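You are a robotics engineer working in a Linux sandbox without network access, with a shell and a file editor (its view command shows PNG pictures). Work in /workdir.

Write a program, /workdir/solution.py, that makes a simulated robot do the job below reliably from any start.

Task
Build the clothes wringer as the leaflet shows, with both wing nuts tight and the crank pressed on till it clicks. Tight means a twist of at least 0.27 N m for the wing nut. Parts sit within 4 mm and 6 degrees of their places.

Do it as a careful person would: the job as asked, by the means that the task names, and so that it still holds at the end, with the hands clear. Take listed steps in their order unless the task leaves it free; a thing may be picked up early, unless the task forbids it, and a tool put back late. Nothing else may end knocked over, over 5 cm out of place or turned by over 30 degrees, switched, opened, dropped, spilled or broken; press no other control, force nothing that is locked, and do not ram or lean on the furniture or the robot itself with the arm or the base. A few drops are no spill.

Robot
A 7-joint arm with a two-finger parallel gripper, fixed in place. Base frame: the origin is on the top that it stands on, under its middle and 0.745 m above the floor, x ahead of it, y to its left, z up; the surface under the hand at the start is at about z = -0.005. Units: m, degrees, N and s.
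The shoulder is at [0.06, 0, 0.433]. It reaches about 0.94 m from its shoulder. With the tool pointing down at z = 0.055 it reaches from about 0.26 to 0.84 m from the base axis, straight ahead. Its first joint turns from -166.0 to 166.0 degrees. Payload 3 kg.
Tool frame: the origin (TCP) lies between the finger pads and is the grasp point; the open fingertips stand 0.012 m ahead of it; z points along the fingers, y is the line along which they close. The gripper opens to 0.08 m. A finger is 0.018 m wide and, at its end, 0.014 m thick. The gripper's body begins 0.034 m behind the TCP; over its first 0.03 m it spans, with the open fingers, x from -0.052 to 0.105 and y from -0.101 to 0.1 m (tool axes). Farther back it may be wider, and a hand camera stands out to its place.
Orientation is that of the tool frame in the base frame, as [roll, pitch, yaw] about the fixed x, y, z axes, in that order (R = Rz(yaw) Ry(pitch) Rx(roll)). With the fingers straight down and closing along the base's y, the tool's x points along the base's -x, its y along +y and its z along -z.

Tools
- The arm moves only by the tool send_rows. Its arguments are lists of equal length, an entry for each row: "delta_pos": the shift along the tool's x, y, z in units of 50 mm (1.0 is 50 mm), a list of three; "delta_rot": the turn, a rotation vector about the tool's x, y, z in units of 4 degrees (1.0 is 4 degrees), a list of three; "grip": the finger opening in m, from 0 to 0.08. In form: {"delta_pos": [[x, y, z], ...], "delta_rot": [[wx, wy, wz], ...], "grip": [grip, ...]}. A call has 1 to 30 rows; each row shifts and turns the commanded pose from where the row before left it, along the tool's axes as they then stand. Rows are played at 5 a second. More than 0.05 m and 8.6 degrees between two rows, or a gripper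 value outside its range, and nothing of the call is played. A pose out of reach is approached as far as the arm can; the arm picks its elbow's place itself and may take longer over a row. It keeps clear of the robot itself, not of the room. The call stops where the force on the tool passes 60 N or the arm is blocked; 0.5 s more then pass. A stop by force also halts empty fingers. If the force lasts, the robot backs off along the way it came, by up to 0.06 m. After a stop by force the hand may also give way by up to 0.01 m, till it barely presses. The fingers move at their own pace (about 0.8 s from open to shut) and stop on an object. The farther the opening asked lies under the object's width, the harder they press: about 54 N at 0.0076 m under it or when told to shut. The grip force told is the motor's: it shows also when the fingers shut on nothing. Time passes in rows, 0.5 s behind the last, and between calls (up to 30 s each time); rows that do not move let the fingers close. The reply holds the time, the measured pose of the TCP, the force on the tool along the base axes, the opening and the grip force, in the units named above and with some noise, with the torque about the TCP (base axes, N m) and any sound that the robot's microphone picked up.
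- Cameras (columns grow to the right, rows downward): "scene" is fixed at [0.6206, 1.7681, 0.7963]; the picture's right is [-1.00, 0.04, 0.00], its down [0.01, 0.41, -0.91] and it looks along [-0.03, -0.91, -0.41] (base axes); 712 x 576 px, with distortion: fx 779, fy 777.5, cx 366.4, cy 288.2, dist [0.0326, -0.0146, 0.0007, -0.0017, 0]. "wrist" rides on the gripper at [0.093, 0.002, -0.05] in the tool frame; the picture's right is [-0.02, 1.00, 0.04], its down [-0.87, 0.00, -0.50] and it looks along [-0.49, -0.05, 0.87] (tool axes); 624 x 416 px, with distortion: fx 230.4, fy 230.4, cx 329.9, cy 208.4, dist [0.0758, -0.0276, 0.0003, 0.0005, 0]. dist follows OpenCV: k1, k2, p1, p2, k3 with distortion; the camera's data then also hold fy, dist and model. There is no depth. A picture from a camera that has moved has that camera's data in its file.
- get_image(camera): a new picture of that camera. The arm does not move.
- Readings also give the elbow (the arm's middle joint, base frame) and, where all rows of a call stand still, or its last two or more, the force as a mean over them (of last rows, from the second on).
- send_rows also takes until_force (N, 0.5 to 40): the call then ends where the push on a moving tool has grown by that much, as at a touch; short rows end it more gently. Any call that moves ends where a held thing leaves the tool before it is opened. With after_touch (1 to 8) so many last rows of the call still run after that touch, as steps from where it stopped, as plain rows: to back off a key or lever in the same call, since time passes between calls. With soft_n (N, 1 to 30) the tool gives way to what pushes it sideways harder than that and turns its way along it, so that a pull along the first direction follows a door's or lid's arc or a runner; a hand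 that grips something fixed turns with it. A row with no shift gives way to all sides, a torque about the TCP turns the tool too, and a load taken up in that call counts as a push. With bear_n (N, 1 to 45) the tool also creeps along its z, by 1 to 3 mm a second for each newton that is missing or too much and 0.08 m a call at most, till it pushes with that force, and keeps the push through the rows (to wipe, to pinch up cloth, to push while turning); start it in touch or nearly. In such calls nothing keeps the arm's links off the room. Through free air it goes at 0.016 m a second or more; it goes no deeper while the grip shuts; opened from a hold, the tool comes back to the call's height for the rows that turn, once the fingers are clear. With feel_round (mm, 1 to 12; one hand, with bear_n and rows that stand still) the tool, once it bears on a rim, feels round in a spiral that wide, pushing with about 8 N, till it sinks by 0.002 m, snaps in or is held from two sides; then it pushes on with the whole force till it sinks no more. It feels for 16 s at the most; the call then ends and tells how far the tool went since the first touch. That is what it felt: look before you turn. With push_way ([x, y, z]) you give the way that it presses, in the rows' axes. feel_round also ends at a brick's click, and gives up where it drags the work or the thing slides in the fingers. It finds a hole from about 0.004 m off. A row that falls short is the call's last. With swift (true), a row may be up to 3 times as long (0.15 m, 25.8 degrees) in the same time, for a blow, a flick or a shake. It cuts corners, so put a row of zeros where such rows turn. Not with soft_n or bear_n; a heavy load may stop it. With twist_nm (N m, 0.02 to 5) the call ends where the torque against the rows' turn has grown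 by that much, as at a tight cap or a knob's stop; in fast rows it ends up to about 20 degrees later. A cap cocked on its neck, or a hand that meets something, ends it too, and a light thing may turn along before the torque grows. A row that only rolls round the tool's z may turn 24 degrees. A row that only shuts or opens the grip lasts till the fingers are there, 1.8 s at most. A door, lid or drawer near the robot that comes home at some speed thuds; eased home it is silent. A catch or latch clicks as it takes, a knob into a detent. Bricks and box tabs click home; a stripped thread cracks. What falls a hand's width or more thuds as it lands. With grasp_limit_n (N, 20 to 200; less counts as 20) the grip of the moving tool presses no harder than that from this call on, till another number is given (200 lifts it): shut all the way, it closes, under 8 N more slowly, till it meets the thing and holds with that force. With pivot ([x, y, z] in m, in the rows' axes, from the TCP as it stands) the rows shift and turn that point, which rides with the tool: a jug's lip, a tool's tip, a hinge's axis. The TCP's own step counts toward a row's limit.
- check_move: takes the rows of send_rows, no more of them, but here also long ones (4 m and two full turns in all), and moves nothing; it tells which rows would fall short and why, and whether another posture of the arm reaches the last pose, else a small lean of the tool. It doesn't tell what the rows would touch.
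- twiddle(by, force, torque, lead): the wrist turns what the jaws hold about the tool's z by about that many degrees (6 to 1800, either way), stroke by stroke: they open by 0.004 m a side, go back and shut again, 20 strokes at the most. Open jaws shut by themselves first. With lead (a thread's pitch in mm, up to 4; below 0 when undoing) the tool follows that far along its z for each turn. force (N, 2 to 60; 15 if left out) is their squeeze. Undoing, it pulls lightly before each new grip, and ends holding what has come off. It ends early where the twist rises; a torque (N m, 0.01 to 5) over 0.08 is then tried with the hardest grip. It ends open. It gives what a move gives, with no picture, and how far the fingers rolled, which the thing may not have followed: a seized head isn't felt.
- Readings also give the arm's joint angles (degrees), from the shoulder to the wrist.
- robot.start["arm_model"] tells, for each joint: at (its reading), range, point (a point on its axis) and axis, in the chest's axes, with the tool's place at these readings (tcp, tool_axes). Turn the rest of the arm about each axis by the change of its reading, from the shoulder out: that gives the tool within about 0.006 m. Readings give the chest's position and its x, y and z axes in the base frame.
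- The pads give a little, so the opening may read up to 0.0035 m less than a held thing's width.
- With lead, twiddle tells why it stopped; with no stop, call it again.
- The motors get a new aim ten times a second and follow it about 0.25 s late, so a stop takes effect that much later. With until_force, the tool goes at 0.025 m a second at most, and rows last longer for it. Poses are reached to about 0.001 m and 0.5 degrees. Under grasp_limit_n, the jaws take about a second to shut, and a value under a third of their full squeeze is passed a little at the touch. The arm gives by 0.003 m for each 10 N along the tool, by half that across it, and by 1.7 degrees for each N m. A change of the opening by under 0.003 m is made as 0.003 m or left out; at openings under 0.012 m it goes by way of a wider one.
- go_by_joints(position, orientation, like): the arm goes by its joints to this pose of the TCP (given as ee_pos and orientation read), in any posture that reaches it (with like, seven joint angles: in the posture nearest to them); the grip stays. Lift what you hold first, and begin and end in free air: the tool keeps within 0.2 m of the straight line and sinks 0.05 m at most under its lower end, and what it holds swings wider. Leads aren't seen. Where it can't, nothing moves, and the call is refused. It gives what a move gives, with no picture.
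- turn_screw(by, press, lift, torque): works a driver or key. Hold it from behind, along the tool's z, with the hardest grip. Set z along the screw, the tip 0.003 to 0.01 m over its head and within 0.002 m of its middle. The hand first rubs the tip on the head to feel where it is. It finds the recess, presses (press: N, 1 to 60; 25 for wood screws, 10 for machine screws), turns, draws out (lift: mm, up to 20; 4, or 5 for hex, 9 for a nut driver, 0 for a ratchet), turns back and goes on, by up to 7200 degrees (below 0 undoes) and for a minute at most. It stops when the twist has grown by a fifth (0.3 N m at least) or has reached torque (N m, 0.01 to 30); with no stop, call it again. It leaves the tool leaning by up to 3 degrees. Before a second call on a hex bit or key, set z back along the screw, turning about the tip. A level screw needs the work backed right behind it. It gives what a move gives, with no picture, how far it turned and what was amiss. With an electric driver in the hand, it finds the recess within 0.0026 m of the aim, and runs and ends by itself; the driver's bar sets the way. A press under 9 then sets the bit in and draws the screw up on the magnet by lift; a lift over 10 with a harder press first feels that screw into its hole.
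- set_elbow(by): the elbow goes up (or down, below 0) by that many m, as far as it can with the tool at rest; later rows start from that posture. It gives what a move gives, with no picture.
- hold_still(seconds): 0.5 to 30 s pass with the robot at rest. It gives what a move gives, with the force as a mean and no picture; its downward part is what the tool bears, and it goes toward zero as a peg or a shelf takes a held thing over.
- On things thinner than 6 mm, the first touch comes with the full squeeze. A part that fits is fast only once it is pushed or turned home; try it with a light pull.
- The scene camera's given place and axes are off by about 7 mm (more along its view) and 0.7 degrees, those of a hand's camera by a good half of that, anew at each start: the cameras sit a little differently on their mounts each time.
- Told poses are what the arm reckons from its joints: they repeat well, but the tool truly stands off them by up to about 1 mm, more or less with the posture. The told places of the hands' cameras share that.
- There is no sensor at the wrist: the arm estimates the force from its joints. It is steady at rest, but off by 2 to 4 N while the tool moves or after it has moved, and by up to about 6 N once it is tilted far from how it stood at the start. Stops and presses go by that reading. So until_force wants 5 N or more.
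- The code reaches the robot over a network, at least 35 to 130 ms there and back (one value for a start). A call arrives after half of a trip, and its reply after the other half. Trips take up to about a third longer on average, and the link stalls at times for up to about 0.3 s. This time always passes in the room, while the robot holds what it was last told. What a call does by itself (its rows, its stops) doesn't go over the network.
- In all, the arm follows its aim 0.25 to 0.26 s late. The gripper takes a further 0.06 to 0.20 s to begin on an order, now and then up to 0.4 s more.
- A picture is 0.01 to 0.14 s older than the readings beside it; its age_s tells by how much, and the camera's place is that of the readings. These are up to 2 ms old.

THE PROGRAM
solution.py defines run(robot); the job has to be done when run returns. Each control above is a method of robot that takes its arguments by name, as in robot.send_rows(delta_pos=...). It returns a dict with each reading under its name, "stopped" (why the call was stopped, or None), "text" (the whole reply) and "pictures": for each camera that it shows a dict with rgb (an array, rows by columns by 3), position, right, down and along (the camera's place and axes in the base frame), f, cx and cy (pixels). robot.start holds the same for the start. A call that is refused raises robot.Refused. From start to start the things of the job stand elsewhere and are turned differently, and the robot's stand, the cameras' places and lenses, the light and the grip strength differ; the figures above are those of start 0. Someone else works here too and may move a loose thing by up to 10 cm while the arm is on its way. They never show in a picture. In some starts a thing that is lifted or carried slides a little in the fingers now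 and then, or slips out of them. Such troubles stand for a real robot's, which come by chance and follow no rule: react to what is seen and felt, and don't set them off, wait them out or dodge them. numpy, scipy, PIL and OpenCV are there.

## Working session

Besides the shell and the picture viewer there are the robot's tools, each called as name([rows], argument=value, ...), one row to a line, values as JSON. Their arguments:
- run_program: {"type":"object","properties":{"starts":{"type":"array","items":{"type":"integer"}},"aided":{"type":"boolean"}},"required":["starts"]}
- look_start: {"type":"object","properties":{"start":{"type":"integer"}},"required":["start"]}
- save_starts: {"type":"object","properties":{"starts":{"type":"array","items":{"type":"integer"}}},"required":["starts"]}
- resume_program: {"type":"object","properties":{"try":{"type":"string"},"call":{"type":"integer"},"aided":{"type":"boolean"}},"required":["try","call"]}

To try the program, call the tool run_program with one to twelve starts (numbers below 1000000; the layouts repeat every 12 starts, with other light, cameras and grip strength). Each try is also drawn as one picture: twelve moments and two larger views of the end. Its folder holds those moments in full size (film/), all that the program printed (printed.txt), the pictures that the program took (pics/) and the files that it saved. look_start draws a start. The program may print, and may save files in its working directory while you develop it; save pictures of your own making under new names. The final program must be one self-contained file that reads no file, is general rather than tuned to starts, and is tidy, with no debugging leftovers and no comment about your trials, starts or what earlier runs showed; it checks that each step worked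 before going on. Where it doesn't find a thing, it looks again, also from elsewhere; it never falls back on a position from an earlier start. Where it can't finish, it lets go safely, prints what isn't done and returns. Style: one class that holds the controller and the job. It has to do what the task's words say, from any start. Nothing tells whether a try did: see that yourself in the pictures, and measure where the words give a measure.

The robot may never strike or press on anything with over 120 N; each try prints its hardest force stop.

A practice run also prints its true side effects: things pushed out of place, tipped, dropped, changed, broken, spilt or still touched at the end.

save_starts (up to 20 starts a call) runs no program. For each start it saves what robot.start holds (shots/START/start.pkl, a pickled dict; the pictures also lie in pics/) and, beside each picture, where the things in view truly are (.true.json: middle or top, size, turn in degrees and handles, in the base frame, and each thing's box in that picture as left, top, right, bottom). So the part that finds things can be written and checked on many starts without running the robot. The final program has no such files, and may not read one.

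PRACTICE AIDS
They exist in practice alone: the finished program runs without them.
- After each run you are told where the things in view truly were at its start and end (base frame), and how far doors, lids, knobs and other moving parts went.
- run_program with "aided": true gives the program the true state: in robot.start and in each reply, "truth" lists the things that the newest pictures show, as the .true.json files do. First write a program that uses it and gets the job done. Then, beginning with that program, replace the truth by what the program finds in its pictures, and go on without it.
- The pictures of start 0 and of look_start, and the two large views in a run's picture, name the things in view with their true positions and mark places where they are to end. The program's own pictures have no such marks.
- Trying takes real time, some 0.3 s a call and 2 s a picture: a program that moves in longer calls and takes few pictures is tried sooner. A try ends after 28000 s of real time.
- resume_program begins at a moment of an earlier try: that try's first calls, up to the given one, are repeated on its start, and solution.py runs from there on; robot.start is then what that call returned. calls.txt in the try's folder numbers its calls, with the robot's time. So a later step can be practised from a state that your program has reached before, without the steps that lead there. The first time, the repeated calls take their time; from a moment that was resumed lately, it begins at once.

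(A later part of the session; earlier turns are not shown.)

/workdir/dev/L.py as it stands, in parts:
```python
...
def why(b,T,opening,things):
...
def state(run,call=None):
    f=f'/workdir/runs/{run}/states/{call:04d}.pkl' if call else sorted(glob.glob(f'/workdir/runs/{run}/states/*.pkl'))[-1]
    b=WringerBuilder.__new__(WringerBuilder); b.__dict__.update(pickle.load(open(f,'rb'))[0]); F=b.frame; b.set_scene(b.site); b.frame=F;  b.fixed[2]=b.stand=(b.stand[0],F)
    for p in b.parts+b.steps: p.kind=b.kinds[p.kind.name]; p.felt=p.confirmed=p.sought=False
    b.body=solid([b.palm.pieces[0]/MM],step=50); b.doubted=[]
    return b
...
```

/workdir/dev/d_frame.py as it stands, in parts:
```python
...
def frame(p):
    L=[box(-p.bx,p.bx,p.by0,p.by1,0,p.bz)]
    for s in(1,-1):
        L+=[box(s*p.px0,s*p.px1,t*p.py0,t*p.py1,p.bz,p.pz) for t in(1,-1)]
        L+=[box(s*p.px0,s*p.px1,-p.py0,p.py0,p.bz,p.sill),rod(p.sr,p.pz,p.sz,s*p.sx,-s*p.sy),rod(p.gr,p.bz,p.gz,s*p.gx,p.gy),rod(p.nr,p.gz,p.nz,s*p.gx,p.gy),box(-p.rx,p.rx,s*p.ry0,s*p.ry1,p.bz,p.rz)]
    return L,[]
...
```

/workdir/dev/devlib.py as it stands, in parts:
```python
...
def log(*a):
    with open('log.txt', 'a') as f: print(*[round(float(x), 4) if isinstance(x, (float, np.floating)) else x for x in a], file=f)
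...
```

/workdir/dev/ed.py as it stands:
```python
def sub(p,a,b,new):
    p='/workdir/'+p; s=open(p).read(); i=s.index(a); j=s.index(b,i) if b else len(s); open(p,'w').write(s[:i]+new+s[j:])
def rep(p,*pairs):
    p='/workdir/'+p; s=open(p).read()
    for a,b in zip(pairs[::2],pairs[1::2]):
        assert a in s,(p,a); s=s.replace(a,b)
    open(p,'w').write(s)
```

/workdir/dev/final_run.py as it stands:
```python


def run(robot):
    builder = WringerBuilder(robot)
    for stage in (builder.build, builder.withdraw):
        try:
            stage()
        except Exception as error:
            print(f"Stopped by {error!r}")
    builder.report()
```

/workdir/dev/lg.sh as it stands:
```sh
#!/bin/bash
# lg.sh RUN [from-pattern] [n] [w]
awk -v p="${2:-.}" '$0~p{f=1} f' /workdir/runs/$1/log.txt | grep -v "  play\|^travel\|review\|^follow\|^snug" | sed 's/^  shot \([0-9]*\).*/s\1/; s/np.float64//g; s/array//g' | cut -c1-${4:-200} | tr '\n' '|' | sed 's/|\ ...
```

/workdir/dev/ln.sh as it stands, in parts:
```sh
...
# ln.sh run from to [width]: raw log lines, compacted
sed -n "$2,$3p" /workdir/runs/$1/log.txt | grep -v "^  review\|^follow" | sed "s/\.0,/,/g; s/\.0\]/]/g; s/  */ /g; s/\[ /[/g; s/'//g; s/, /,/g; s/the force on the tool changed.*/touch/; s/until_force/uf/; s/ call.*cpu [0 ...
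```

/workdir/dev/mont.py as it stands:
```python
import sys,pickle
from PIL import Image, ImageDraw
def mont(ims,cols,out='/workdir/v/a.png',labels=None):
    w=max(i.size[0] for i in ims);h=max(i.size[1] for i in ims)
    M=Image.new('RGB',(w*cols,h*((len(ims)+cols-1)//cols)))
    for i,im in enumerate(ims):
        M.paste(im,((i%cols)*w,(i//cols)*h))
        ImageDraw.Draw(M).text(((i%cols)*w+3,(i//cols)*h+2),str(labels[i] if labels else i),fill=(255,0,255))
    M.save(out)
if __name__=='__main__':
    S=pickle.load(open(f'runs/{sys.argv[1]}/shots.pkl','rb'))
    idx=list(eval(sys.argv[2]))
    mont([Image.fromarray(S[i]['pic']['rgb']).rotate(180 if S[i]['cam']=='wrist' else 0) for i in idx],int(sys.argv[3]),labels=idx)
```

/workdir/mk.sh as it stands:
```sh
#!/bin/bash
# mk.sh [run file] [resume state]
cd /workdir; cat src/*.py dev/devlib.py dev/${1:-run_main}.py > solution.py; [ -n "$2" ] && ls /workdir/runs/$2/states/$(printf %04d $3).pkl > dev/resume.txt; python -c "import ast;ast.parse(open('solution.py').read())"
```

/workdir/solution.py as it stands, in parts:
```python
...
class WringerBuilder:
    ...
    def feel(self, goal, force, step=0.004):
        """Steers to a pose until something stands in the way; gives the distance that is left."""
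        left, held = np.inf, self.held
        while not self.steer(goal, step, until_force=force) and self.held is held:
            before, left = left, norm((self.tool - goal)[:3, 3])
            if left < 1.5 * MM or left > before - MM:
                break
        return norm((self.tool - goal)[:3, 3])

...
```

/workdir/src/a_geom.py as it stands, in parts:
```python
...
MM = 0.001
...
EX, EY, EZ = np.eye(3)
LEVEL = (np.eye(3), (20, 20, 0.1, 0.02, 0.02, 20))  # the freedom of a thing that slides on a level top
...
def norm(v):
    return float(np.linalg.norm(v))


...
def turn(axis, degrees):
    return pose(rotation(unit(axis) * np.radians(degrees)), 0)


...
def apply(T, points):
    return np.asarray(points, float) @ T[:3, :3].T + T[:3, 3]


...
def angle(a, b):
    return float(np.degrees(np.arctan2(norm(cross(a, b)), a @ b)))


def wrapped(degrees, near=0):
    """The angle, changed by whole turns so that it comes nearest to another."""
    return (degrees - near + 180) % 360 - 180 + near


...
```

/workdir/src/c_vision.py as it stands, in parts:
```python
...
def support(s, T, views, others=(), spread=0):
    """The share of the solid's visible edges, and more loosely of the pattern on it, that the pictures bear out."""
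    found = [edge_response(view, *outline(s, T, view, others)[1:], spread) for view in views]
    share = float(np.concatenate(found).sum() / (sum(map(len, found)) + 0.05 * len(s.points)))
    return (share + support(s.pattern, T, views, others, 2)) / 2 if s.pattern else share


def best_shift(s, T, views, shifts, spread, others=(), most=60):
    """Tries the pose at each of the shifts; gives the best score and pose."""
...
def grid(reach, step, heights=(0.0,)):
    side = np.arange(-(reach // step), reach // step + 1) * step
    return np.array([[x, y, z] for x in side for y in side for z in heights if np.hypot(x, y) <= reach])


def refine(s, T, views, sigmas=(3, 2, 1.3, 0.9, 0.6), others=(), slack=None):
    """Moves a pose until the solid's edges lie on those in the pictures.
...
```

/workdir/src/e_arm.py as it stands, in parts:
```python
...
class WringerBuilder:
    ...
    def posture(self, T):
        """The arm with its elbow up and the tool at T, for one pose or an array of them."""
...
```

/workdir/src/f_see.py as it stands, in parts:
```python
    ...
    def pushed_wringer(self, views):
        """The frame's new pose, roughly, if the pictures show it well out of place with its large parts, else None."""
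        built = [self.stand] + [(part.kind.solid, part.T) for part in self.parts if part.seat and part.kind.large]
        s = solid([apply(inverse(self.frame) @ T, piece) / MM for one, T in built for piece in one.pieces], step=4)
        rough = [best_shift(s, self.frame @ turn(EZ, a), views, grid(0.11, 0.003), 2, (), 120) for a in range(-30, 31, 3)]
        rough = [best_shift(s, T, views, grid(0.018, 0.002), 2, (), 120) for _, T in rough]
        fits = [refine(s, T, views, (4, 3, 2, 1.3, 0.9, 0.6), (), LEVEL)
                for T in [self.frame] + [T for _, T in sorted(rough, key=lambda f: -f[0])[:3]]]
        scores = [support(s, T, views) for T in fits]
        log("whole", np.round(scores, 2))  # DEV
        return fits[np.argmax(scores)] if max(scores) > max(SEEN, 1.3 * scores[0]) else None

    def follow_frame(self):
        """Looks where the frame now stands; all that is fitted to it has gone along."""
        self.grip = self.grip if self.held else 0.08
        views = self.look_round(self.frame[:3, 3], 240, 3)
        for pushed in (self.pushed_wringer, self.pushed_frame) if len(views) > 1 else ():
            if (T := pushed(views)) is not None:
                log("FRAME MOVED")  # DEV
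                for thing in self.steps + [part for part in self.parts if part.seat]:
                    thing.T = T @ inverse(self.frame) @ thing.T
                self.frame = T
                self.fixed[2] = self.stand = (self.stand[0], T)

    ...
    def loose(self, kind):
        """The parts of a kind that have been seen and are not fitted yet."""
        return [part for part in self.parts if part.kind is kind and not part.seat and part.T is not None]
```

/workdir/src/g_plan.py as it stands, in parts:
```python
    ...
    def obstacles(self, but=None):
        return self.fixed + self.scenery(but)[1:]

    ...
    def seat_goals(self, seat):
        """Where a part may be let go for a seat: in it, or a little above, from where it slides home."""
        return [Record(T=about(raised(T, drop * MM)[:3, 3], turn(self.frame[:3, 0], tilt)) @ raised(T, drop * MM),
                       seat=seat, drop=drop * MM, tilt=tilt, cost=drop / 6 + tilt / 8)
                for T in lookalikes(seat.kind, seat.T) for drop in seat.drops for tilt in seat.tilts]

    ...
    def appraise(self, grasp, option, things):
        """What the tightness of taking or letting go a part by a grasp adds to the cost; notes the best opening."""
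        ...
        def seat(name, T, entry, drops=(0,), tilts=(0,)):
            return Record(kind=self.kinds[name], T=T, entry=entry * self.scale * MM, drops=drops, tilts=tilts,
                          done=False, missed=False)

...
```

```bash
cd /workdir/dev; python - <<'E'
from ed import *
sub('src/f_see.py','        rough = [best_shift(s, self.frame @ turn(EZ, a), views, grid(0.11','    def follow_frame','''        rough = [(0, self.frame @ turn(EZ, a)) for a in range(-30, 31, 3)]
        for shifts in (grid(0.11, 0.003), grid(0.018, 0.002)):
            rough = sorted((best_shift(s, T, views, shifts, 2, (), 120) for _, T in rough), key=lambda f: -f[0])
        fits = [refine(s, T, views, (4, 3, 2, 1.3, 0.9, 0.6), (), LEVEL) for _, T in [(0, self.frame)] + rough[:4]]
        score, T = max(((support(s, T, views), T) for T in fits), key=lambda f: f[0])
        moved = np.linalg.norm(apply(T, s.corners) - apply(self.frame, s.corners), axis=1).max()
        log("whole", np.round([support(s, self.frame, views), score], 2), round(moved / MM, 1))  # DEV
        return T if moved > 3 * MM and score > max(0.3, 1.15 * support(s, self.frame, views)) else None

''')
E
timeout 570 python t_fol.py 2>&1 | sed 's/ 0\.[0-9]*>0\.[0-9]*//g' | cut -c1-100; cd ..; ./mk.sh run_main 052_start313 551
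```

```text
57 [0, 0, 0, 0, 0, 3, 4, 4, 4, 7, 9, 9, 10, 10, 12, 12, 12, 12, 12, 12, 12, 12, 12, 12, 12, 12, 12, 
0 042_start50  | 0.0 0.0 | 0.3 0.0 | 0.3 0.0 | 0.3 0.0 | 0.3 0.0 1.4
0 042_start57  | 0.0 0.0 | 0.3 0.0 | 0.3 0.0 | 0.3 0.0 | 0.3 0.0 1.3
0 044_start60  | 0.0 0.0 | 0.2 0.0 | 0.2 0.0 | 0.2 0.0 | 0.2 0.0 1.3
3 051_start309  | 0.0 0.0 | 0.4 0.1 | 0.4 0.1 | 0.4 0.1 | 0.4 0.1 2.7
4 044_start63  | 0.0 0.0 | 0.3 0.1 | 0.3 0.1 | 0.3 0.1 | 0.3 0.1 2.6
4 051_start307  | 0.0 0.0 | 0.5 0.1 | 0.5 0.1 | 0.5 0.1 | 0.5 0.1 2.4
4 051_start310  | 0.0 0.0 | 0.4 0.0 | 0.4 0.0 | 0.4 0.0 | 0.4 0.0 2.4
7 052_start309  | 0.0 0.0 | 0.7 0.0 | 0.7 0.0 | 0.7 0.0 | 0.7 0.0 2.5
9 044_start70  | 0.0 0.0 | 0.2 0.2 | 0.2 0.2 | 0.2 0.2 | 0.2 0.2 2.2
9 044_start70  | 0.0 0.0 | 0.2 0.1 | 0.2 0.1 | 0.2 0.1 | 0.2 0.1 2.3
10 042_start58  | 0.0 0.0 | 0.6 0.1 | 0.6 0.1 | 0.6 0.1 | 0.6 0.1 2.8
10 051_start310  | 0.0 0.0 | 0.7 0.0 | 0.7 0.0 | 0.7 0.0 | 0.7 0.0 2.8
12 042_start50  | 0.0 0.0 | 0.5 0.0 | 0.5 0.0 | 0.5 0.0 | 100.0 5.0 3.0
12 042_start51  | 0.0 0.0 | 0.3 0.2 | 0.3 0.2 | 0.3 0.2 | 100.0 5.0 3.1
12 042_start55  | 0.0 0.0 | 0.5 0.3 | 0.5 0.3 | 0.5 0.3 | 0.5 0.3 2.9
13 042_start52  | 2.9 0.1 | 2.9 0.1 | 2.9 0.1 | 2.9 0.1 | 2.9 0.1 3.0
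14 051_start305  | 0.0 0.0 | 0.5 0.1 | 0.5 0.1 | 0.5 0.1 | 0.5 0.1 2.8
14 052_start320  | 0.0 0.0 | 0.3 0.2 | 0.3 0.2 | 0.4 0.2 | 0.3 0.2 3.2
15 042_start48  | 0.0 0.0 | 0.3 0.1 | 0.3 0.1 | 0.3 0.1 | 0.7 0.1 3.3
15 044_start68  | 0.0 0.0 | 0.5 0.1 | 0.5 0.1 | 0.5 0.1 | 0.5 0.1 3.2
15 044_start70  | 0.0 0.0 | 0.4 0.1 | 0.4 0.1 | 0.4 0.1 | 0.4 0.1 2.7
16 042_start49  | 0.0 0.0 | 0.7 0.2 | 0.7 0.2 | 0.7 0.2 | 0.7 0.2 3.1
16 042_start59  | 0.0 0.0 | 1.0 0.1 | 1.0 0.1 | 1.0 0.1 | 0.4 0.4 3.0
16 049_start85  | 11.0 0.3 | 11.0 0.3 | 11.0 0.3 | 11.0 0.3 | 10.9 0.3 2.9
17 042_start49  | 0.0 0.0 | 0.7 0.2 | 0.7 0.2 | 0.7 0.2 | 0.7 0.2 3.0
17 042_start58  | 0.0 0.0 | 0.5 0.1 | 0.5 0.1 | 0.5 0.1 | 0.5 0.1 3.0
17 044_start62  | 0.0 0.0 | 0.9 0.2 | 0.9 0.2 | 0.9 0.2 | 100.0 5.0 2.7
```

resume_program(try="052_start313", call=561, aided=true)

```text
start 313: the program ran to its end; ended at 1550 s after 246 calls; force stops 0; side effects: none; picture: runs/054_start313/film.png
truly, at the start (base frame, m): drip pan middle [0.791, 0.096, 0.017], turned 123.0 degrees; drive roller middle [0.809, -0.142, 0.029], turned -49.0 degrees; top roller middle [0.753, -0.093, 0.029], turned -49.0 degrees; top bar middle [0.884, -0.198, 0.028], turned -148.0 degrees; feed shelf middle [0.609, 0.25, 0.019], turned -68.0 degrees; bearing fork middle [0.351, 0.233, 0.036], turned -90.0 degrees; pressure block middle [0.437, 0.164, 0.019], turned 44.0 degrees; coil spring middle [0.346, 0.379, 0.008], turned 106.0 degrees; cloth guide middle [0.483, 0.279, 0.018], turned 167.0 degrees; steel washer middle [0.41, 0.352, 0.016], turned 131.0 degrees; bearing fork middle [0.57, 0.385, 0.027], turned 77.0 degrees; pressure block middle [0.46, 0.231, 0.019], turned 0.0 degrees; coil spring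 middle [0.326, 0.418, 0.008], turned 64.0 degrees; cloth guide middle [0.633, 0.321, 0.007], turned 121.0 degrees; steel washer middle [0.461, 0.401, 0.016], turned -35.0 degrees; wringer crank middle [0.566, 0.184, 0.016], turned 18.0 degrees
truly, at the end (base frame, m): drip pan middle [0.599, 0.037, 0.028], turned -29.0 degrees; drive roller middle [0.592, 0.042, 0.064], turned 60.0 degrees; top roller middle [0.599, 0.038, 0.101], turned 60.0 degrees; top bar middle [0.6, 0.037, 0.156], turned -30.0 degrees; feed shelf middle [0.624, 0.081, 0.074], turned -30.0 degrees; bearing fork middle [0.686, -0.013, 0.077], turned -30.0 degrees; pressure block middle [0.686, -0.013, 0.119], turned 150.0 degrees; cloth guide middle [0.569, 0.113, 0.089], turned -163.0 degrees; steel washer middle [0.676, -0.03, 0.155], turned 54.0 degrees; bearing fork middle [0.514, 0.087, 0.077], turned -30.0 degrees; pressure block middle [0.512, 0.086, 0.119], turned -30.0 degrees; cloth guide middle [0.68, 0.049, 0.089], turned 114.0 degrees; steel washer middle [0.523, 0.105, 0.155], turned 71.0 degrees; wringer crank middle [0.486, 0.308, 0.034], turned -71.0 degrees; wing nut middle [0.676, -0.031, 0.166], turned -71.0 degrees; wing nut middle [0.523, 0.104, 0.166], turned -87.0 degrees
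~^^^^^^^^^^^^^^^^^^^^^^^^^^^
  File "solution.py", line 975, in play
    self.note(self.robot.send_rows(delta_pos=shifts, delta_rot=turns, grip=grips, **options))
              ~~~~~~~~~~~~~~~~~~~~^^^^^^^^^^^^^^^^^^^^^^^^^^^^^^^^^^^^^^^^^^^^^^^^^^^^^^^^^^
  File "solution.py", line 2207, in call
    if self.calls - _LAST[0] > _LAST[1]: _LAST[0] = 10**9; raise RuntimeError('step cap')
                                                           ^^^^^^^^^^^^^^^^^^^^^^^^^^^^^^
RuntimeError: step cap
```

```bash
cd /workdir; cp bak/solution_050.py solution.py; grep -v "^  play\|^  shot\|^travel\|^  review\|^hold\|^inspect\|^took\|^  File\|^    " runs/054_start313/log.txt | sed 's/  */ /g' | cut -c1-150 | head -70
```

```text
resumed 16 552 [0.6331, 0.3194, 0.0493] [0.6332, 0.3193, 0.0493]
== CHECK 16 call 552 real 2 cpu 1 sim 1079.2
plan guide moves 2 cost 18.3 at [ 201.1 -227.2 0.3] up [-1. 0. 0.] l0 h259 > l0 h79 drop 0 w20 G[-7. 0. 10.6] 
plan guide moves 1 cost 8.7 at [ 273. -124.6 9.5] up [-1. 0. 0.] l45 h259 > l45 h60 drop 0 w20 G[-5.3 0. 18.8] 
whole [0.1 0.5] 72.3
FRAME MOVED
follow 3 0.52 0.52 [ 0.3 0.1 -0. ] 0.21
REPLAN False False True
left -0.5 of 18.4 [0. 0. 0.] TRUE[-0.4 -0.2 -0.4] tilt 180
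follow 1 0.42 0.42 [ 0.2 0.2 -0.1] 0.01
seen guide 1 [0.63, 0.62, 0.62] [-0.1 0.3 0.5] 1.0 merit 0.19 seat TRUE[-0.6 0.2 0.1] tilt 180
== CHECK 17 call 596 real 147 cpu 5 sim 1170.1
EXAMINE crank 3
plan crank moves 1 cost 10.9 at [ 136.9 -118.4 8.5] up [-0. 1. -0.] l20 h318 > l20 h240 drop 0 w16 G[35.8 7.5 45.6] 
EXAMINE crank 3
plan crank moves 1 cost 10.0 at [ 205.7 -241.3 8.6] up [-0. 1. -0.] l0 h239 > l0 h30 drop 0 w16 G[35.8 4. 48.4] 
EXAMINE crank 3
plan crank moves 1 cost 8.9 at [ 244.9 -181. 8.4] up [-0. 1. -0.] l30 h31 > l61 h217 drop 0 w16 G[35.8 6.9 52.4] 
EXAMINE crank 3
plan crank moves 1 cost 6.2 at [ 236.9 -232.3 1.1] up [-0.2 0. 1. ] l12 h298 > l12 h240 drop 0 w19 G[-1.2 0. 14.3] 
DROPPED crank 0.0 0.0186
SEEK crank 4 [(np.float64(0.73), array([ 306.8, -132.5, 8.5]))]
EXAMINE crank 3
plan crank moves 1 cost 9.0 at [ 248.5 -195.9 8.4] up [-0. 1. -0.] l30 h23 > l61 h247 drop 0 w16 G[35.8 6.9 52.4] 
EXAMINE crank 3
plan crank moves 1 cost 6.4 at [ 270.4 -150. 1.2] up [-0.2 0. 1. ] l12 h327 > l12 h240 drop 0 w19 G[-1.2 0. 14.3] 
EXAMINE crank 3
plan crank moves 1 cost 6.2 at [ 212.2 -231.4 1.1] up [-0.2 -0. 1. ] l12 h239 > l12 h240 drop 0 w19 G[-1.2 0. 14.3] 
EXAMINE crank 3
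plan crank moves 1 cost 5.7 at [ 238.9 -159. 1.1] up [-0.2 -0. 1. ] l12 h241 > l12 h240 drop 0 w19 G[-1.2 0. 14.3] 
EXAMINE crank 3
plan crank moves 1 cost 6.2 at [ 214.5 -231.6 1.1] up [-0.2 -0. 1. ] l12 h242 > l12 h240 drop 0 w19 G[-1.2 0. 14.3] 
DROPPED crank 0.0 0.0186
SEEK crank 4 [(np.float64(0.4), array([291.8, -96.8, 1.3]))]
Traceback (most recent call last):
RuntimeError: step cap
```

```bash
cd /workdir; sed -n 122,139p src/b_tkinds.py; cd dev; cat > e2.py <<'E'
exec(open('/workdir/dev/L.py').read())
from collections import Counter
b=state('054_start313',596); seat=b.steps[17]; p=b.loose(seat.kind)[0]; th=b.obstacles(p)
print('frame yaw',np.degrees(np.arctan2(b.frame[1,0],b.frame[0,0])),len(b.seat_goals(seat)),sum(g.fits for g in p.kind.grasps))
C=Counter()
for g in p.kind.grasps:
    if g.fits:
        for o in b.seat_goals(seat):
            T=o.T@g.H; a=b.posture(T); print(round(g.width/MM),(g.G[:3,3]/MM).round(),'lean',round(angle(T[:3,2],-EZ)),'bend',round(a.bend),why(b,T,g.width,th),b.appraise(g,o,th))
E
python e2.py | cut -c1-160 | head -50; cd ..; for r in 049_start85 049_start205 051_start301; do bash dev/lg.sh $r "CHECK 17 " 30 150 | grep "^plan"; done
```

```text
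    elif name == "shelf":
        for x in (0, 20, -20, 36, -36):
            for roll in (14, -14, 0):
                add((x, 0, 4.2), EY, -EZ, 35.3 if roll else 34.3, [7.5, 9.5], steep[:5], abs(x) / 25, roll)
        for x in (0, 35, -35, 58, -58, 78, -78):
            add_by_tips(np.array([x, 0, 5.7]), 4.2, EY, -EZ, 34.3, (0, 15, -15, 30, -30, 45, -45), 2 + abs(x) / 25)
            for side in SIDES:
                add((x, -11, 4.2), side * EZ, EY, 8.4, [4], steep[:5], 1 + abs(x) / 25, fits=False)
    elif name == "crank":
        for side in SIDES:
            add((0, 0, 12), side * EY, -EZ, 19.4, [3, 6], (24, 31, 38, 45, 52, -24, -31, -38, -45, -52))
            for closing in (EX, EY):
                add((37, 0, 50), side * closing, -EZ, 16.7, [4, 8], (0, 16, -16) + slanted + across, 1, fits=False)
            add((37, 0, 50), side * EX, -EZ, 16.7, [9.5], (42, -42), 1.5, fits=False)
            for up in SIDES:
                add((3, 0, 9.45), side * EZ, up * EY, 18.9, [4], (0, 16, -16), 2, fits=False)
    return found

frame yaw 150.0538732031172 1 20
19 [-1.  0. 14.] lean 66 bend -36 arm(b-36,s357) 0.0
19 [-2.  0. 14.] lean 59 bend -37 arm(b-37,s363) 0.07308576044594148
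19 [-2.  0. 14.] lean 52 bend -37 arm(b-37,s367),P:frame1.4,P:nut0.9 inf
19 [-2.  0. 14.] lean 45 bend -36 arm(b-36,s368),P:frame-2.2,P:nut-6.1 inf
19 [-2.  0. 13.] lean 38 bend -32 arm(b-32,s368),P:frame-2.2,P:nut-13.2 inf
19 [-2.  0. 17.] lean 66 bend -35 arm(b-35,s359) 0.0
19 [-3.  0. 17.] lean 59 bend -37 arm(b-37,s365) 0.0
19 [-4.  0. 16.] lean 52 bend -37 arm(b-37,s369) 1.9823874609349739
19 [-4.  0. 16.] lean 45 bend -35 arm(b-35,s371),P:frame-1.3,P:nut-4.4 inf
19 [-5.  0. 15.] lean 38 bend -32 arm(b-32,s371),P:frame-2.2,P:nut-12.8 inf
19 [-1.  0. 14.] lean 66 bend -36 arm(b-36,s357),P:table-11.2,P:board-18.9 inf
19 [-2.  0. 14.] lean 59 bend -37 arm(b-37,s363),P:table2.5,P:board-6.7 inf
19 [-2.  0. 14.] lean 52 bend -37 arm(b-37,s367) 0.3877623637652844
19 [-2.  0. 14.] lean 45 bend -36 arm(b-36,s368) 0.13719084298821882
19 [-2.  0. 13.] lean 38 bend -32 arm(b-32,s368) 0.8427131027717666
19 [-2.  0. 17.] lean 66 bend -35 arm(b-35,s359),P:table-10.0,P:board-19.0 inf
19 [-3.  0. 17.] lean 59 bend -37 arm(b-37,s365),P:board-5.2 inf
19 [-4.  0. 16.] lean 52 bend -37 arm(b-37,s369) 0.07686880592850681
19 [-4.  0. 16.] lean 45 bend -35 arm(b-35,s371) 0.0
19 [-5.  0. 15.] lean 38 bend -32 arm(b-32,s371) 0.4789472257465872
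plan crank moves 3 cost 34.8 at [186.5 -98.3   8.7] up [-0.  1. -0.] l20 h337 > l20 h49 drop 0 w16 G[35.9  7.5 45.7] |s118|s119
plan crank moves 2 cost 20.8 at [ 289.  -104.4    8.9] up [0. 1. 0.] l30 h49 > l61 h235 drop 0 w16 G[35.9  6.9 52.5] |s121|s122
plan crank moves 1 cost 12.0 at [ 298.9 -154.4    1.4] up [-0.2  0.   1. ] l40 h319 > l38 h180 drop 0 w19 G[-4.7  0.  15.3] |s124|s125
plan crank moves 3 cost 34.6 at [176.  -95.1   8.8] up [-0.  1. -0.] l20 h337 > l20 h49 drop 0 w16 G[35.8  7.5 45.7] |s100|s101
plan crank moves 2 cost 20.6 at [ 278.7 -101.     8.9] up [0. 1. 0.] l48 h229 > l43 h83 drop 0 w16 G[35.8  6.4 55.5] |s103|s104
plan crank moves 2 cost 21.6 at [ 267.7 -127.7    8.7] up [-0.  1. -0.] l48 h337 > l43 h83 drop 0 w16 G[35.8  6.4 55.5] |s109|s110
plan crank moves 1 cost 11.5 at [ 294.1 -140.2    1.4] up [-0.2  0.   1. ] l12 h169 > l66 h360 drop 0 w19 G[-1.2  0.  14.4] |s112|s113
plan crank moves 3 cost 34.4 at [176.2 -95.    8.8] up [-0.  1. -0.] l20 h337 > l20 h49 drop 0 w16 G[35.9  7.5 45.8] |s99|s100
plan crank moves 2 cost 20.5 at [ 279.  -101.1    8.9] up [0. 1. 0.] l30 h49 > l61 h236 drop 0 w16 G[35.9  6.9 52.5] |s102|s103
plan crank moves 1 cost 11.8 at [ 289.1 -151.2    1.4] up [-0.2  0.   1. ] l40 h319 > l38 h180 drop 0 w19 G[-4.7  0.  15.3] |s105|s106
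```

```bash
cd /workdir/dev; cat > e2.py <<'E'
exec(open('/workdir/dev/L.py').read())
for k in range(48,60):
    b=state(f'042_start{k}'); seat=b.steps[17]; p=[p for p in b.parts if p.kind is seat.kind][0]; th=b.obstacles(p); o=b.seat_goals(seat)[0]
    F=b.frame; print(k%12,'rel yaw',round(wrapped(np.degrees(np.arctan2(F[1,0],F[0,0])-np.arctan2(F[1,3],F[0,3])))),'r',round(norm(F[:2,3]),2),sorted(round(b.posture(o.T@g.H).bend) for g in p.kind.grasps if g.fits and b.appraise(g,o,th)<np.inf))
E
python e2.py | cut -c1-160
```

```text
0 rel yaw 115 r 0.53 [5, 6, 8, 8, 10, 11, 14, 16, 16]
1 rel yaw 130 r 0.59 [-12, -12, -12, -11, -11, -11, -10, -10, -8, -8]
2 rel yaw 124 r 0.52 [-7, -6, -4, -4, -2, -1, 2, 2, 5, 5]
3 rel yaw 121 r 0.48 [-2, -1, 1, 2, 5, 6, 9, 9, 13, 13]
4 rel yaw 117 r 0.54 [7, 8, 15, 15, 17, 17]
5 rel yaw 123 r 0.57 [-3, -3, -3, -2, -1, -1, 1, 1, 3, 3]
6 rel yaw 127 r 0.5 [-7, -7, -5, -4, -2, -1, -1, 2, 2, 5, 6]
7 rel yaw 128 r 0.5 [-19, -18, -18, -17, -16, -15, -13, -12, -9, -9]
8 rel yaw 119 r 0.54 [1, 1, 3, 3, 5, 5, 7, 8, 10, 10]
9 rel yaw 119 r 0.56 [6, 6, 8, 8, 9, 10, 13, 14]
10 rel yaw 124 r 0.52 [-5, -4, -3, -2, 0, 0, 3, 6, 6]
11 rel yaw 123 r 0.58 [0, 0, 1, 1, 2, 2, 4, 4, 5, 6]
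```

```bash
cd /workdir; ./mk.sh run_main 052_start311 212; cat dev/resume.txt
```

```text
/workdir/runs/052_start311/states/0212.pkl
```

resume_program(try="052_start311", call=227, aided=true)

```text
start 311: the program ran to its end; ended at 800 s after 202 calls; force stops 0; side effects: none; picture: runs/055_start311/film.png
truly, at the start (base frame, m): drip pan middle [0.691, 0.351, 0.017], turned -18.0 degrees; drive roller middle [0.796, 0.12, 0.029], turned -35.0 degrees; top roller middle [0.728, 0.155, 0.029], turned -35.0 degrees; top bar middle [0.887, 0.002, 0.021], turned -133.0 degrees; feed shelf middle [0.504, 0.447, 0.019], turned -40.0 degrees; bearing fork middle [0.322, 0.477, 0.037], turned 162.0 degrees; pressure block middle [0.201, 0.309, 0.013], turned -90.0 degrees; coil spring middle [0.223, 0.502, 0.008], turned 10.0 degrees; cloth guide middle [0.337, 0.313, 0.018], turned 137.0 degrees; steel washer middle [0.285, 0.513, 0.016], turned 156.0 degrees; bearing fork middle [0.358, 0.402, 0.037], turned -73.0 degrees; pressure block middle [0.45, 0.576, 0.01], turned -88.0 degrees; coil spring middle [0.187, 0.523, 0.008], turned -81.0 degrees; cloth guide middle [0.388, 0.449, 0.018], turned 70.0 degrees; steel washer middle [0.324, 0.577, 0.016], turned 151.0 degrees; wringer crank middle [0.554, 0.484, 0.014], turned -22.0 degrees
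truly, at the end (base frame, m): drip pan middle [0.537, 0.22, 0.028], turned 145.0 degrees; drive roller middle [0.529, 0.225, 0.065], turned 55.0 degrees; top roller middle [0.536, 0.22, 0.102], turned 55.0 degrees; top bar middle [0.957, -0.008, 0.014], turned -123.0 degrees; feed shelf middle [0.504, 0.447, 0.019], turned -40.0 degrees; bearing fork middle [0.453, 0.277, 0.078], turned -35.0 degrees; pressure block middle [0.62, 0.162, 0.12], turned -34.0 degrees; coil spring middle [0.621, 0.162, 0.134], turned -82.0 degrees; cloth guide middle [0.337, 0.313, 0.018], turned 137.0 degrees; steel washer middle [0.285, 0.513, 0.016], turned 156.0 degrees; bearing fork middle [0.62, 0.161, 0.078], turned -35.0 degrees; pressure block middle [0.452, 0.278, 0.12], turned 145.0 degrees; coil spring middle [0.452, 0.278, 0.134], turned -42.0 degrees; cloth guide middle [0.388, 0.449, 0.018], turned 70.0 degrees; steel washer middle [0.324, 0.577, 0.016], turned 151.0 degrees; wringer crank middle [0.554, 0.484, 0.014], turned -22.0 degrees
~^^^^^^^^^^^^^^^^^^^^^^^^^^^
  File "solution.py", line 975, in play
    self.note(self.robot.send_rows(delta_pos=shifts, delta_rot=turns, grip=grips, **options))
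              ~~~~~~~~~~~~~~~~~~~~^^^^^^^^^^^^^^^^^^^^^^^^^^^^^^^^^^^^^^^^^^^^^^^^^^^^^^^^^^
  File "solution.py", line 2207, in call
    if self.calls - _LAST[0] > _LAST[1]: _LAST[0] = 10**9; raise RuntimeError('step cap')
                                                           ^^^^^^^^^^^^^^^^^^^^^^^^^^^^^^
RuntimeError: step cap
```

```bash
cd /workdir; cp bak/solution_050.py solution.py; grep -A10 "^DRAG" runs/055_start311/log.txt | grep -v "^travel\|open 0.0[78]" | sed -e 's/stopped in row/ST/; s/the force on the tool//; s/\.0,/,/g; s/until_force/uf/; s/  */ /g' | cut -c1-150 | head -42; ls runs/055_start311/pics | sed -n 12,16p
```

```text
273_wrist.png
275_wrist.json
275_wrist.png
278_wrist.json
278_wrist.png
```

```bash
cd /workdir && md5sum solution.py bak/solution_050.py && ls src bak && wc -l src/* && bash dev/lg.sh 055_start311 "CHECK 9 " 50 170 | head -80
```

```text
a794ccb497e952b7e00a9a79da1cf4a2  solution.py
a794ccb497e952b7e00a9a79da1cf4a2  bak/solution_050.py
bak:
solution_045.py
solution_050.py
src_028
src_031
src_042
src_044
src_045
src_048
src_049
src_050
src_052

src:
a_geom.py
b_shapes.py
b_tkinds.py
c_vision.py
d_find.py
e_arm.py
f_see.py
g_plan.py
h_act.py
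   198 src/a_geom.py
   128 src/b_shapes.py
   194 src/b_tkinds.py
   235 src/c_vision.py
   111 src/d_find.py
   163 src/e_arm.py
   348 src/f_see.py
   322 src/g_plan.py
   463 src/h_act.py
  2162 total
== CHECK 9 call 213 real 529 cpu 1 sim 450.6
plan bar moves 2 cost 21.2 at [-408.   -20.7    0.6] up [ 0.  -0.3  1. ] l23 h82 > l28 h8 drop 0 w39 G[ 30.5 -11.7  23.8] PINCH|s1|s2
inspect bar 0.19 (0.11, 0.02, 0.03) moved [ 1.9  2.1 -7.8] 13.9 TRUE[65.5 27.2 -0.3] tilt 138
wider 0.4
LOST bar|s3|s4|s5|s6
SEEK bar 4 [((0.4), ([-458.8,  -44.6,    2.1]))]|s7|s8|s9|s10|s11|s12|s13|s14|s15|s16|s17|s18|s19
SEEK bar 13 [((0.43), ([-463.9,  -50.3,   -0.8])), ((0.35), ([ 464.1, -294.5,   -0.8]))]
NO PLAN bar|s20|s21|s22|s23|s24|s25|s26|s27|s28|s29|s30|s31
SEEK bar 12 []
NO PLAN bar|s32|s33|s34|s35|s36|s37|s38|s39|s40|s41|s42|s43|s44
SEEK bar 13 [((0.45), ([611.5, -48.2,   7.3])), ((0.41), ([614.5, -71.1,   1.7])), ((0.37), ([-463.7,  -49.9,  -11.6]))]
plan bar moves 1 cost 6.0 at [611.5 -48.2   7.3] up [0.1 0.2 1. ] l18 h267 > l16 h180 drop 0 w16 G[ 1.8  0.  28. ] |s45|s46
inspect bar 0.18 (0.07, 0.63, 0.44) moved [ 1.2 -0.5 -9. ] 4.8 TRUE[1082.9    6.1    5. ] tilt 138
LOST bar|s47|s48|s49|s50
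SEEK bar 4 []|s51|s52|s53|s54|s55|s56|s57|s58|s59|s60|s61|s62
SEEK bar 12 [((0.32), ([ 456.8, -289.8,    1.5]))]
NO PLAN bar|s63|s64|s65|s66|s67|s68|s69|s70|s71|s72|s73|s74
SEEK bar 12 [((0.48), ([ 625.2, -100.6,  -13.1]))]
plan bar moves 1 cost 5.2 at [ 625.2 -100.6  -13.1] up [-0.  -0.1  1. ] l6 h270 > l0 h0 drop 0 w16 G[ 0.   0.  28.2] |s75|s76
inspect bar 0.23 (0.19, 0.6, 0.41) moved [-4.6  0.1  3.1] 6.4 TRUE[1104.5  -45.4   -2.9] tilt 138
LOST bar|s77|s78|s79|s80
SEEK bar 4 [((0.34), ([620.6,  59.6, -10.1]))]|s81|s82|s83|s84|s85|s86|s87|s88|s89|s90|s91|s92|s93
SEEK bar 13 [((0.42), ([613.6, -76.1,   8.2])), ((0.38), ([-461.5,  -48.6,   -9.8])), ((0.32), ([-619.5,  -15.5,    1.6]))]
plan bar moves 1 cost 7.1 at [613.6 -76.1   8.2] up [0.1 0.4 0.9] l25 h270 > l8 h180 drop 0 w16 G[18.7  0.  28.2] |s94|s95
inspect bar 0.23 (0.03, 0.71, 0.45) moved [-5.2  8.9 -4.9] 19.5 TRUE[1088.4  -26.8    6.4] tilt 138
LOST bar|s96|s97|s98|s99
SEEK bar 4 []
Traceback (most recent call last):|  File "solution.py", line 2252, in run|    seat.done = b.fit(seat)|                ~~~~~^^^^^^|  File "solution.py", line 2109, in fit|    self.hunt(seat.kind)|    ~~~~~~~~~^^^^^^^^^^^|  File "solution.py", line 1373, in hunt|    seek(self.look_from([(x + aside[0], y + aside[1], *rest) for x, y, *rest in SURVEY]))|         ~~~~~~~~~~~~~~^^^^^^^^^^^^^^^^^^^^^^^^^^^^^^^^^^^^^^^^^^^^^^^^^^^^^^^^^^^^^^^^^|  File "solution.py", line 1120, in look_from|    return [self.picture() for stance in stances if self.travel(self.stance(*stance))]|                                                    ~~~~~~~~~~~^^^^^^^^^^^^^^^^^^^^^^|  File "solution.py", line 1474, in travel|    return self.move(*way, rest=1) and (np.allclose(end, goal) or self.feel(goal, 10) < 3 * MM)|           ~~~~~~~~~^^^^^^^^^^^^^^|  File "solution.py",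 line 994, in move|    self.play(poses + poses[-1:] * rest)|    ~~~~~~~~~^^^^^^^^^^^^^^^^^^^^^^^^^^^|  File "solution.py", line 975, in play|    self.note(self.robot.send_rows(delta_pos=shifts, delta_rot=turns, grip=grips, **options))|              ~~~~~~~~~~~~~~~~~~~~^^^^^^^^^^^^^^^^^^^^^^^^^^^^^^^^^^^^^^^^^^^^^^^^^^^^^^^^^^|  File "solution.py", line 2207, in call|    if self.calls - _LAST[0] > _LAST[1]: _LAST[0] = 10**9; raise RuntimeError('step cap')|                                                           ^^^^^^^^^^^^^^^^^^^^^^^^^^^^^^
RuntimeError: step cap||
```

```bash
cd /workdir && cat mk.sh final.sh && diff -r src bak/src_050 | wc -l && diff -r src bak/src_052
```

```text
#!/bin/bash
# mk.sh [run file] [resume state]
cd /workdir; cat src/*.py dev/devlib.py dev/${1:-run_main}.py > solution.py; [ -n "$2" ] && ls /workdir/runs/$2/states/$(printf %04d $3).pkl > dev/resume.txt; python -c "import ast;ast.parse(open('solution.py').read())"
#!/bin/bash
cd /workdir; cat src/*.py dev/final_run.py | grep -v '# DEV$' > solution.py; python -c "import ast;ast.parse(open('solution.py').read())"; grep -n "log(\"\|DEV\|show(" solution.py; wc -l solution.py; awk 'length>130' solution.py | wc -l
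219
diff -r src/a_geom.py bak/src_052/a_geom.py
2d1
< from itertools import takewhile
11d9
< from scipy.spatial.distance import cdist
diff -r src/e_arm.py bak/src_052/e_arm.py
9d8
< HOUSING_ASIDE, HOUSING_RADIUS = 0.075, 0.055  # the round housing on one side of the wrist joint
72,73c71
<         wrist = span + self.shoulder
<         return Record(wrist=wrist, housing=wrist + np.cross(z, inward) * HOUSING_ASIDE, axis=axis, roll=wrapped(roll),
---
>         return Record(wrist=span + self.shoulder, axis=axis, roll=wrapped(roll),
diff -r src/f_see.py bak/src_052/f_see.py
54,55c54,55
<     def pushed_frame(self, views):
<         """The frame's new pose if the pictures show that it has been pushed a little, else None."""
---
>     def pushed_frame(self, views, reach=0.012, turns=(0,)):
>         """The frame's new pose if the pictures show that it has been pushed, else None."""
57c57,58
<         rough = best_shift(s, self.frame, views, grid(0.012, 0.003), 2, others, 120)[1]
---
>         rough = max((best_shift(s, self.frame @ turn(EZ, a), views, grid(reach, 0.003), 2, others, 120) for a in turns),
>                     key=lambda f: f[0])[1]
64,76d64
<     def pushed_wringer(self, views):
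<         """The frame's new pose, roughly, if the pictures show it well out of place with its large parts, else None."""
<         built = [self.stand] + [(part.kind.solid, part.T) for part in self.parts if part.seat and part.kind.large]
<         s = solid([apply(inverse(self.frame) @ T, piece) / MM for one, T in built for piece in one.pieces], step=4)
<         rough = [(0, self.frame @ turn(EZ, a)) for a in range(-30, 31, 3)]
<         for shifts in (grid(0.11, 0.003), grid(0.018, 0.002)):
<             rough = sorted((best_shift(s, T, views, shifts, 2, (), 120) for _, T in rough), key=lambda f: -f[0])
<         fits = [refine(s, T, views, (4, 3, 2, 1.3, 0.9, 0.6), (), LEVEL) for _, T in [(0, self.frame)] + rough[:4]]
<         score, T = max(((support(s, T, views), T) for T in fits), key=lambda f: f[0])
<         moved = np.linalg.norm(apply(T, s.corners) - apply(self.frame, s.corners), axis=1).max()
<         log("whole", np.round([support(s, self.frame, views), score], 2), round(moved / MM, 1))  # DEV
<         return T if moved > 3 * MM and score > max(0.3, 1.15 * support(s, self.frame, views)) else None
< 
79c67
<         self.grip = self.grip if self.held else 0.08
---
>         self.grip = 0.08
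81,87c69,75
<         for pushed in (self.pushed_wringer, self.pushed_frame) if len(views) > 1 else ():
<             if (T := pushed(views)) is not None:
<                 log("FRAME MOVED")  # DEV
<                 for thing in self.steps + [part for part in self.parts if part.seat]:
<                     thing.T = T @ inverse(self.frame) @ thing.T
<                 self.frame = T
<                 self.fixed[2] = self.stand = (self.stand[0], T)
---
>         T = self.pushed_frame(views, 0.11, range(-24, 25, 3)) if len(views) > 1 else None
>         if T is not None:
>             log("FRAME MOVED")  # DEV
>             for thing in self.steps + [part for part in self.parts if part.seat]:
>                 thing.T = T @ inverse(self.frame) @ thing.T
>             self.frame = T
>             self.fixed[2] = self.stand = (self.stand[0], T)
diff -r src/g_plan.py bak/src_052/g_plan.py
35,42d34
<     def housing_room(self, T):
<         """How far the wrist's housing keeps from the kit, wherever the arm may swing it round a tool at pose T."""
<         arm = self.posture(T)
<         swings = np.linspace(-1, 1, 9) * (30 + 70 * ramp(arm.bend, 35, -20))
<         middles = np.array([apply(T @ turn(EZ, a) @ inverse(T), arm.housing) for a in swings])
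<         tall = [self.stand] + [(part.kind.solid, part.T) for part in self.parts if part.seat]
<         return min(cdist(s.points, apply(inverse(P), middles)).min() for s, P in tall) - HOUSING_RADIUS
< 
150,154c142,143
<         if shut == np.inf:
<             return shut
<         near = 10 * ramp(self.housing_room(T), 15 * MM, -5 * MM)
<         if hasattr(option, "seat"):
<             return near + (shut + self.crowding(T, grasp.width + LET_GO, things)) / 2
---
>         if shut == np.inf or hasattr(option, "seat"):
>             return shut if shut == np.inf else (shut + self.crowding(T, grasp.width + LET_GO, things)) / 2
157c146
<         return near + shut + cost
---
>         return shut + cost
290d278
<         costs += 3 * sum(np.linalg.norm(tools[:, :3, 3] - T[:3, 3], axis=1) < 0.015 for T in self.shunned)
diff -r src/h_act.py bak/src_052/h_act.py
57d56
<                 self.draw_in(plan.goal.T)
67,77d65
<     def draw_in(self, goal):
<         """Starts a part that was taken far out on its way low over the table, where it can't tumble out of reach."""
<         def far_and_free(T):
<             return self.held and norm(T[:2, 3]) > 0.74 and self.strain(T) < np.inf and self.room(T) >= FREE_AIR
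< 
<         way = unit((goal - self.aim)[:3, 3] * [1, 1, 0])
<         low = list(takewhile(far_and_free, (shift((way * k + EZ) * 0.015) @ self.aim for k in range(10))))
<         if len(low) > 3:
<             log("draw in", len(low))  # DEV
<             self.move(low[0], low[-1], step=0.02)
< 
189,191d176
<             if goal.seat and not arrived and self.reply["stopped"] and not self.askew:
<                 goal.seat.missed = True
<                 self.follow_frame()
308,309c293
<         self.shunned.append(on)
<         self.steer(raised(on, min(-5 * MM, self.floors[1] + 20 * MM - on[2, 3])), step=MM, until_force=6)
---
>         self.steer(raised(on, -5 * MM), step=MM, until_force=6)
```

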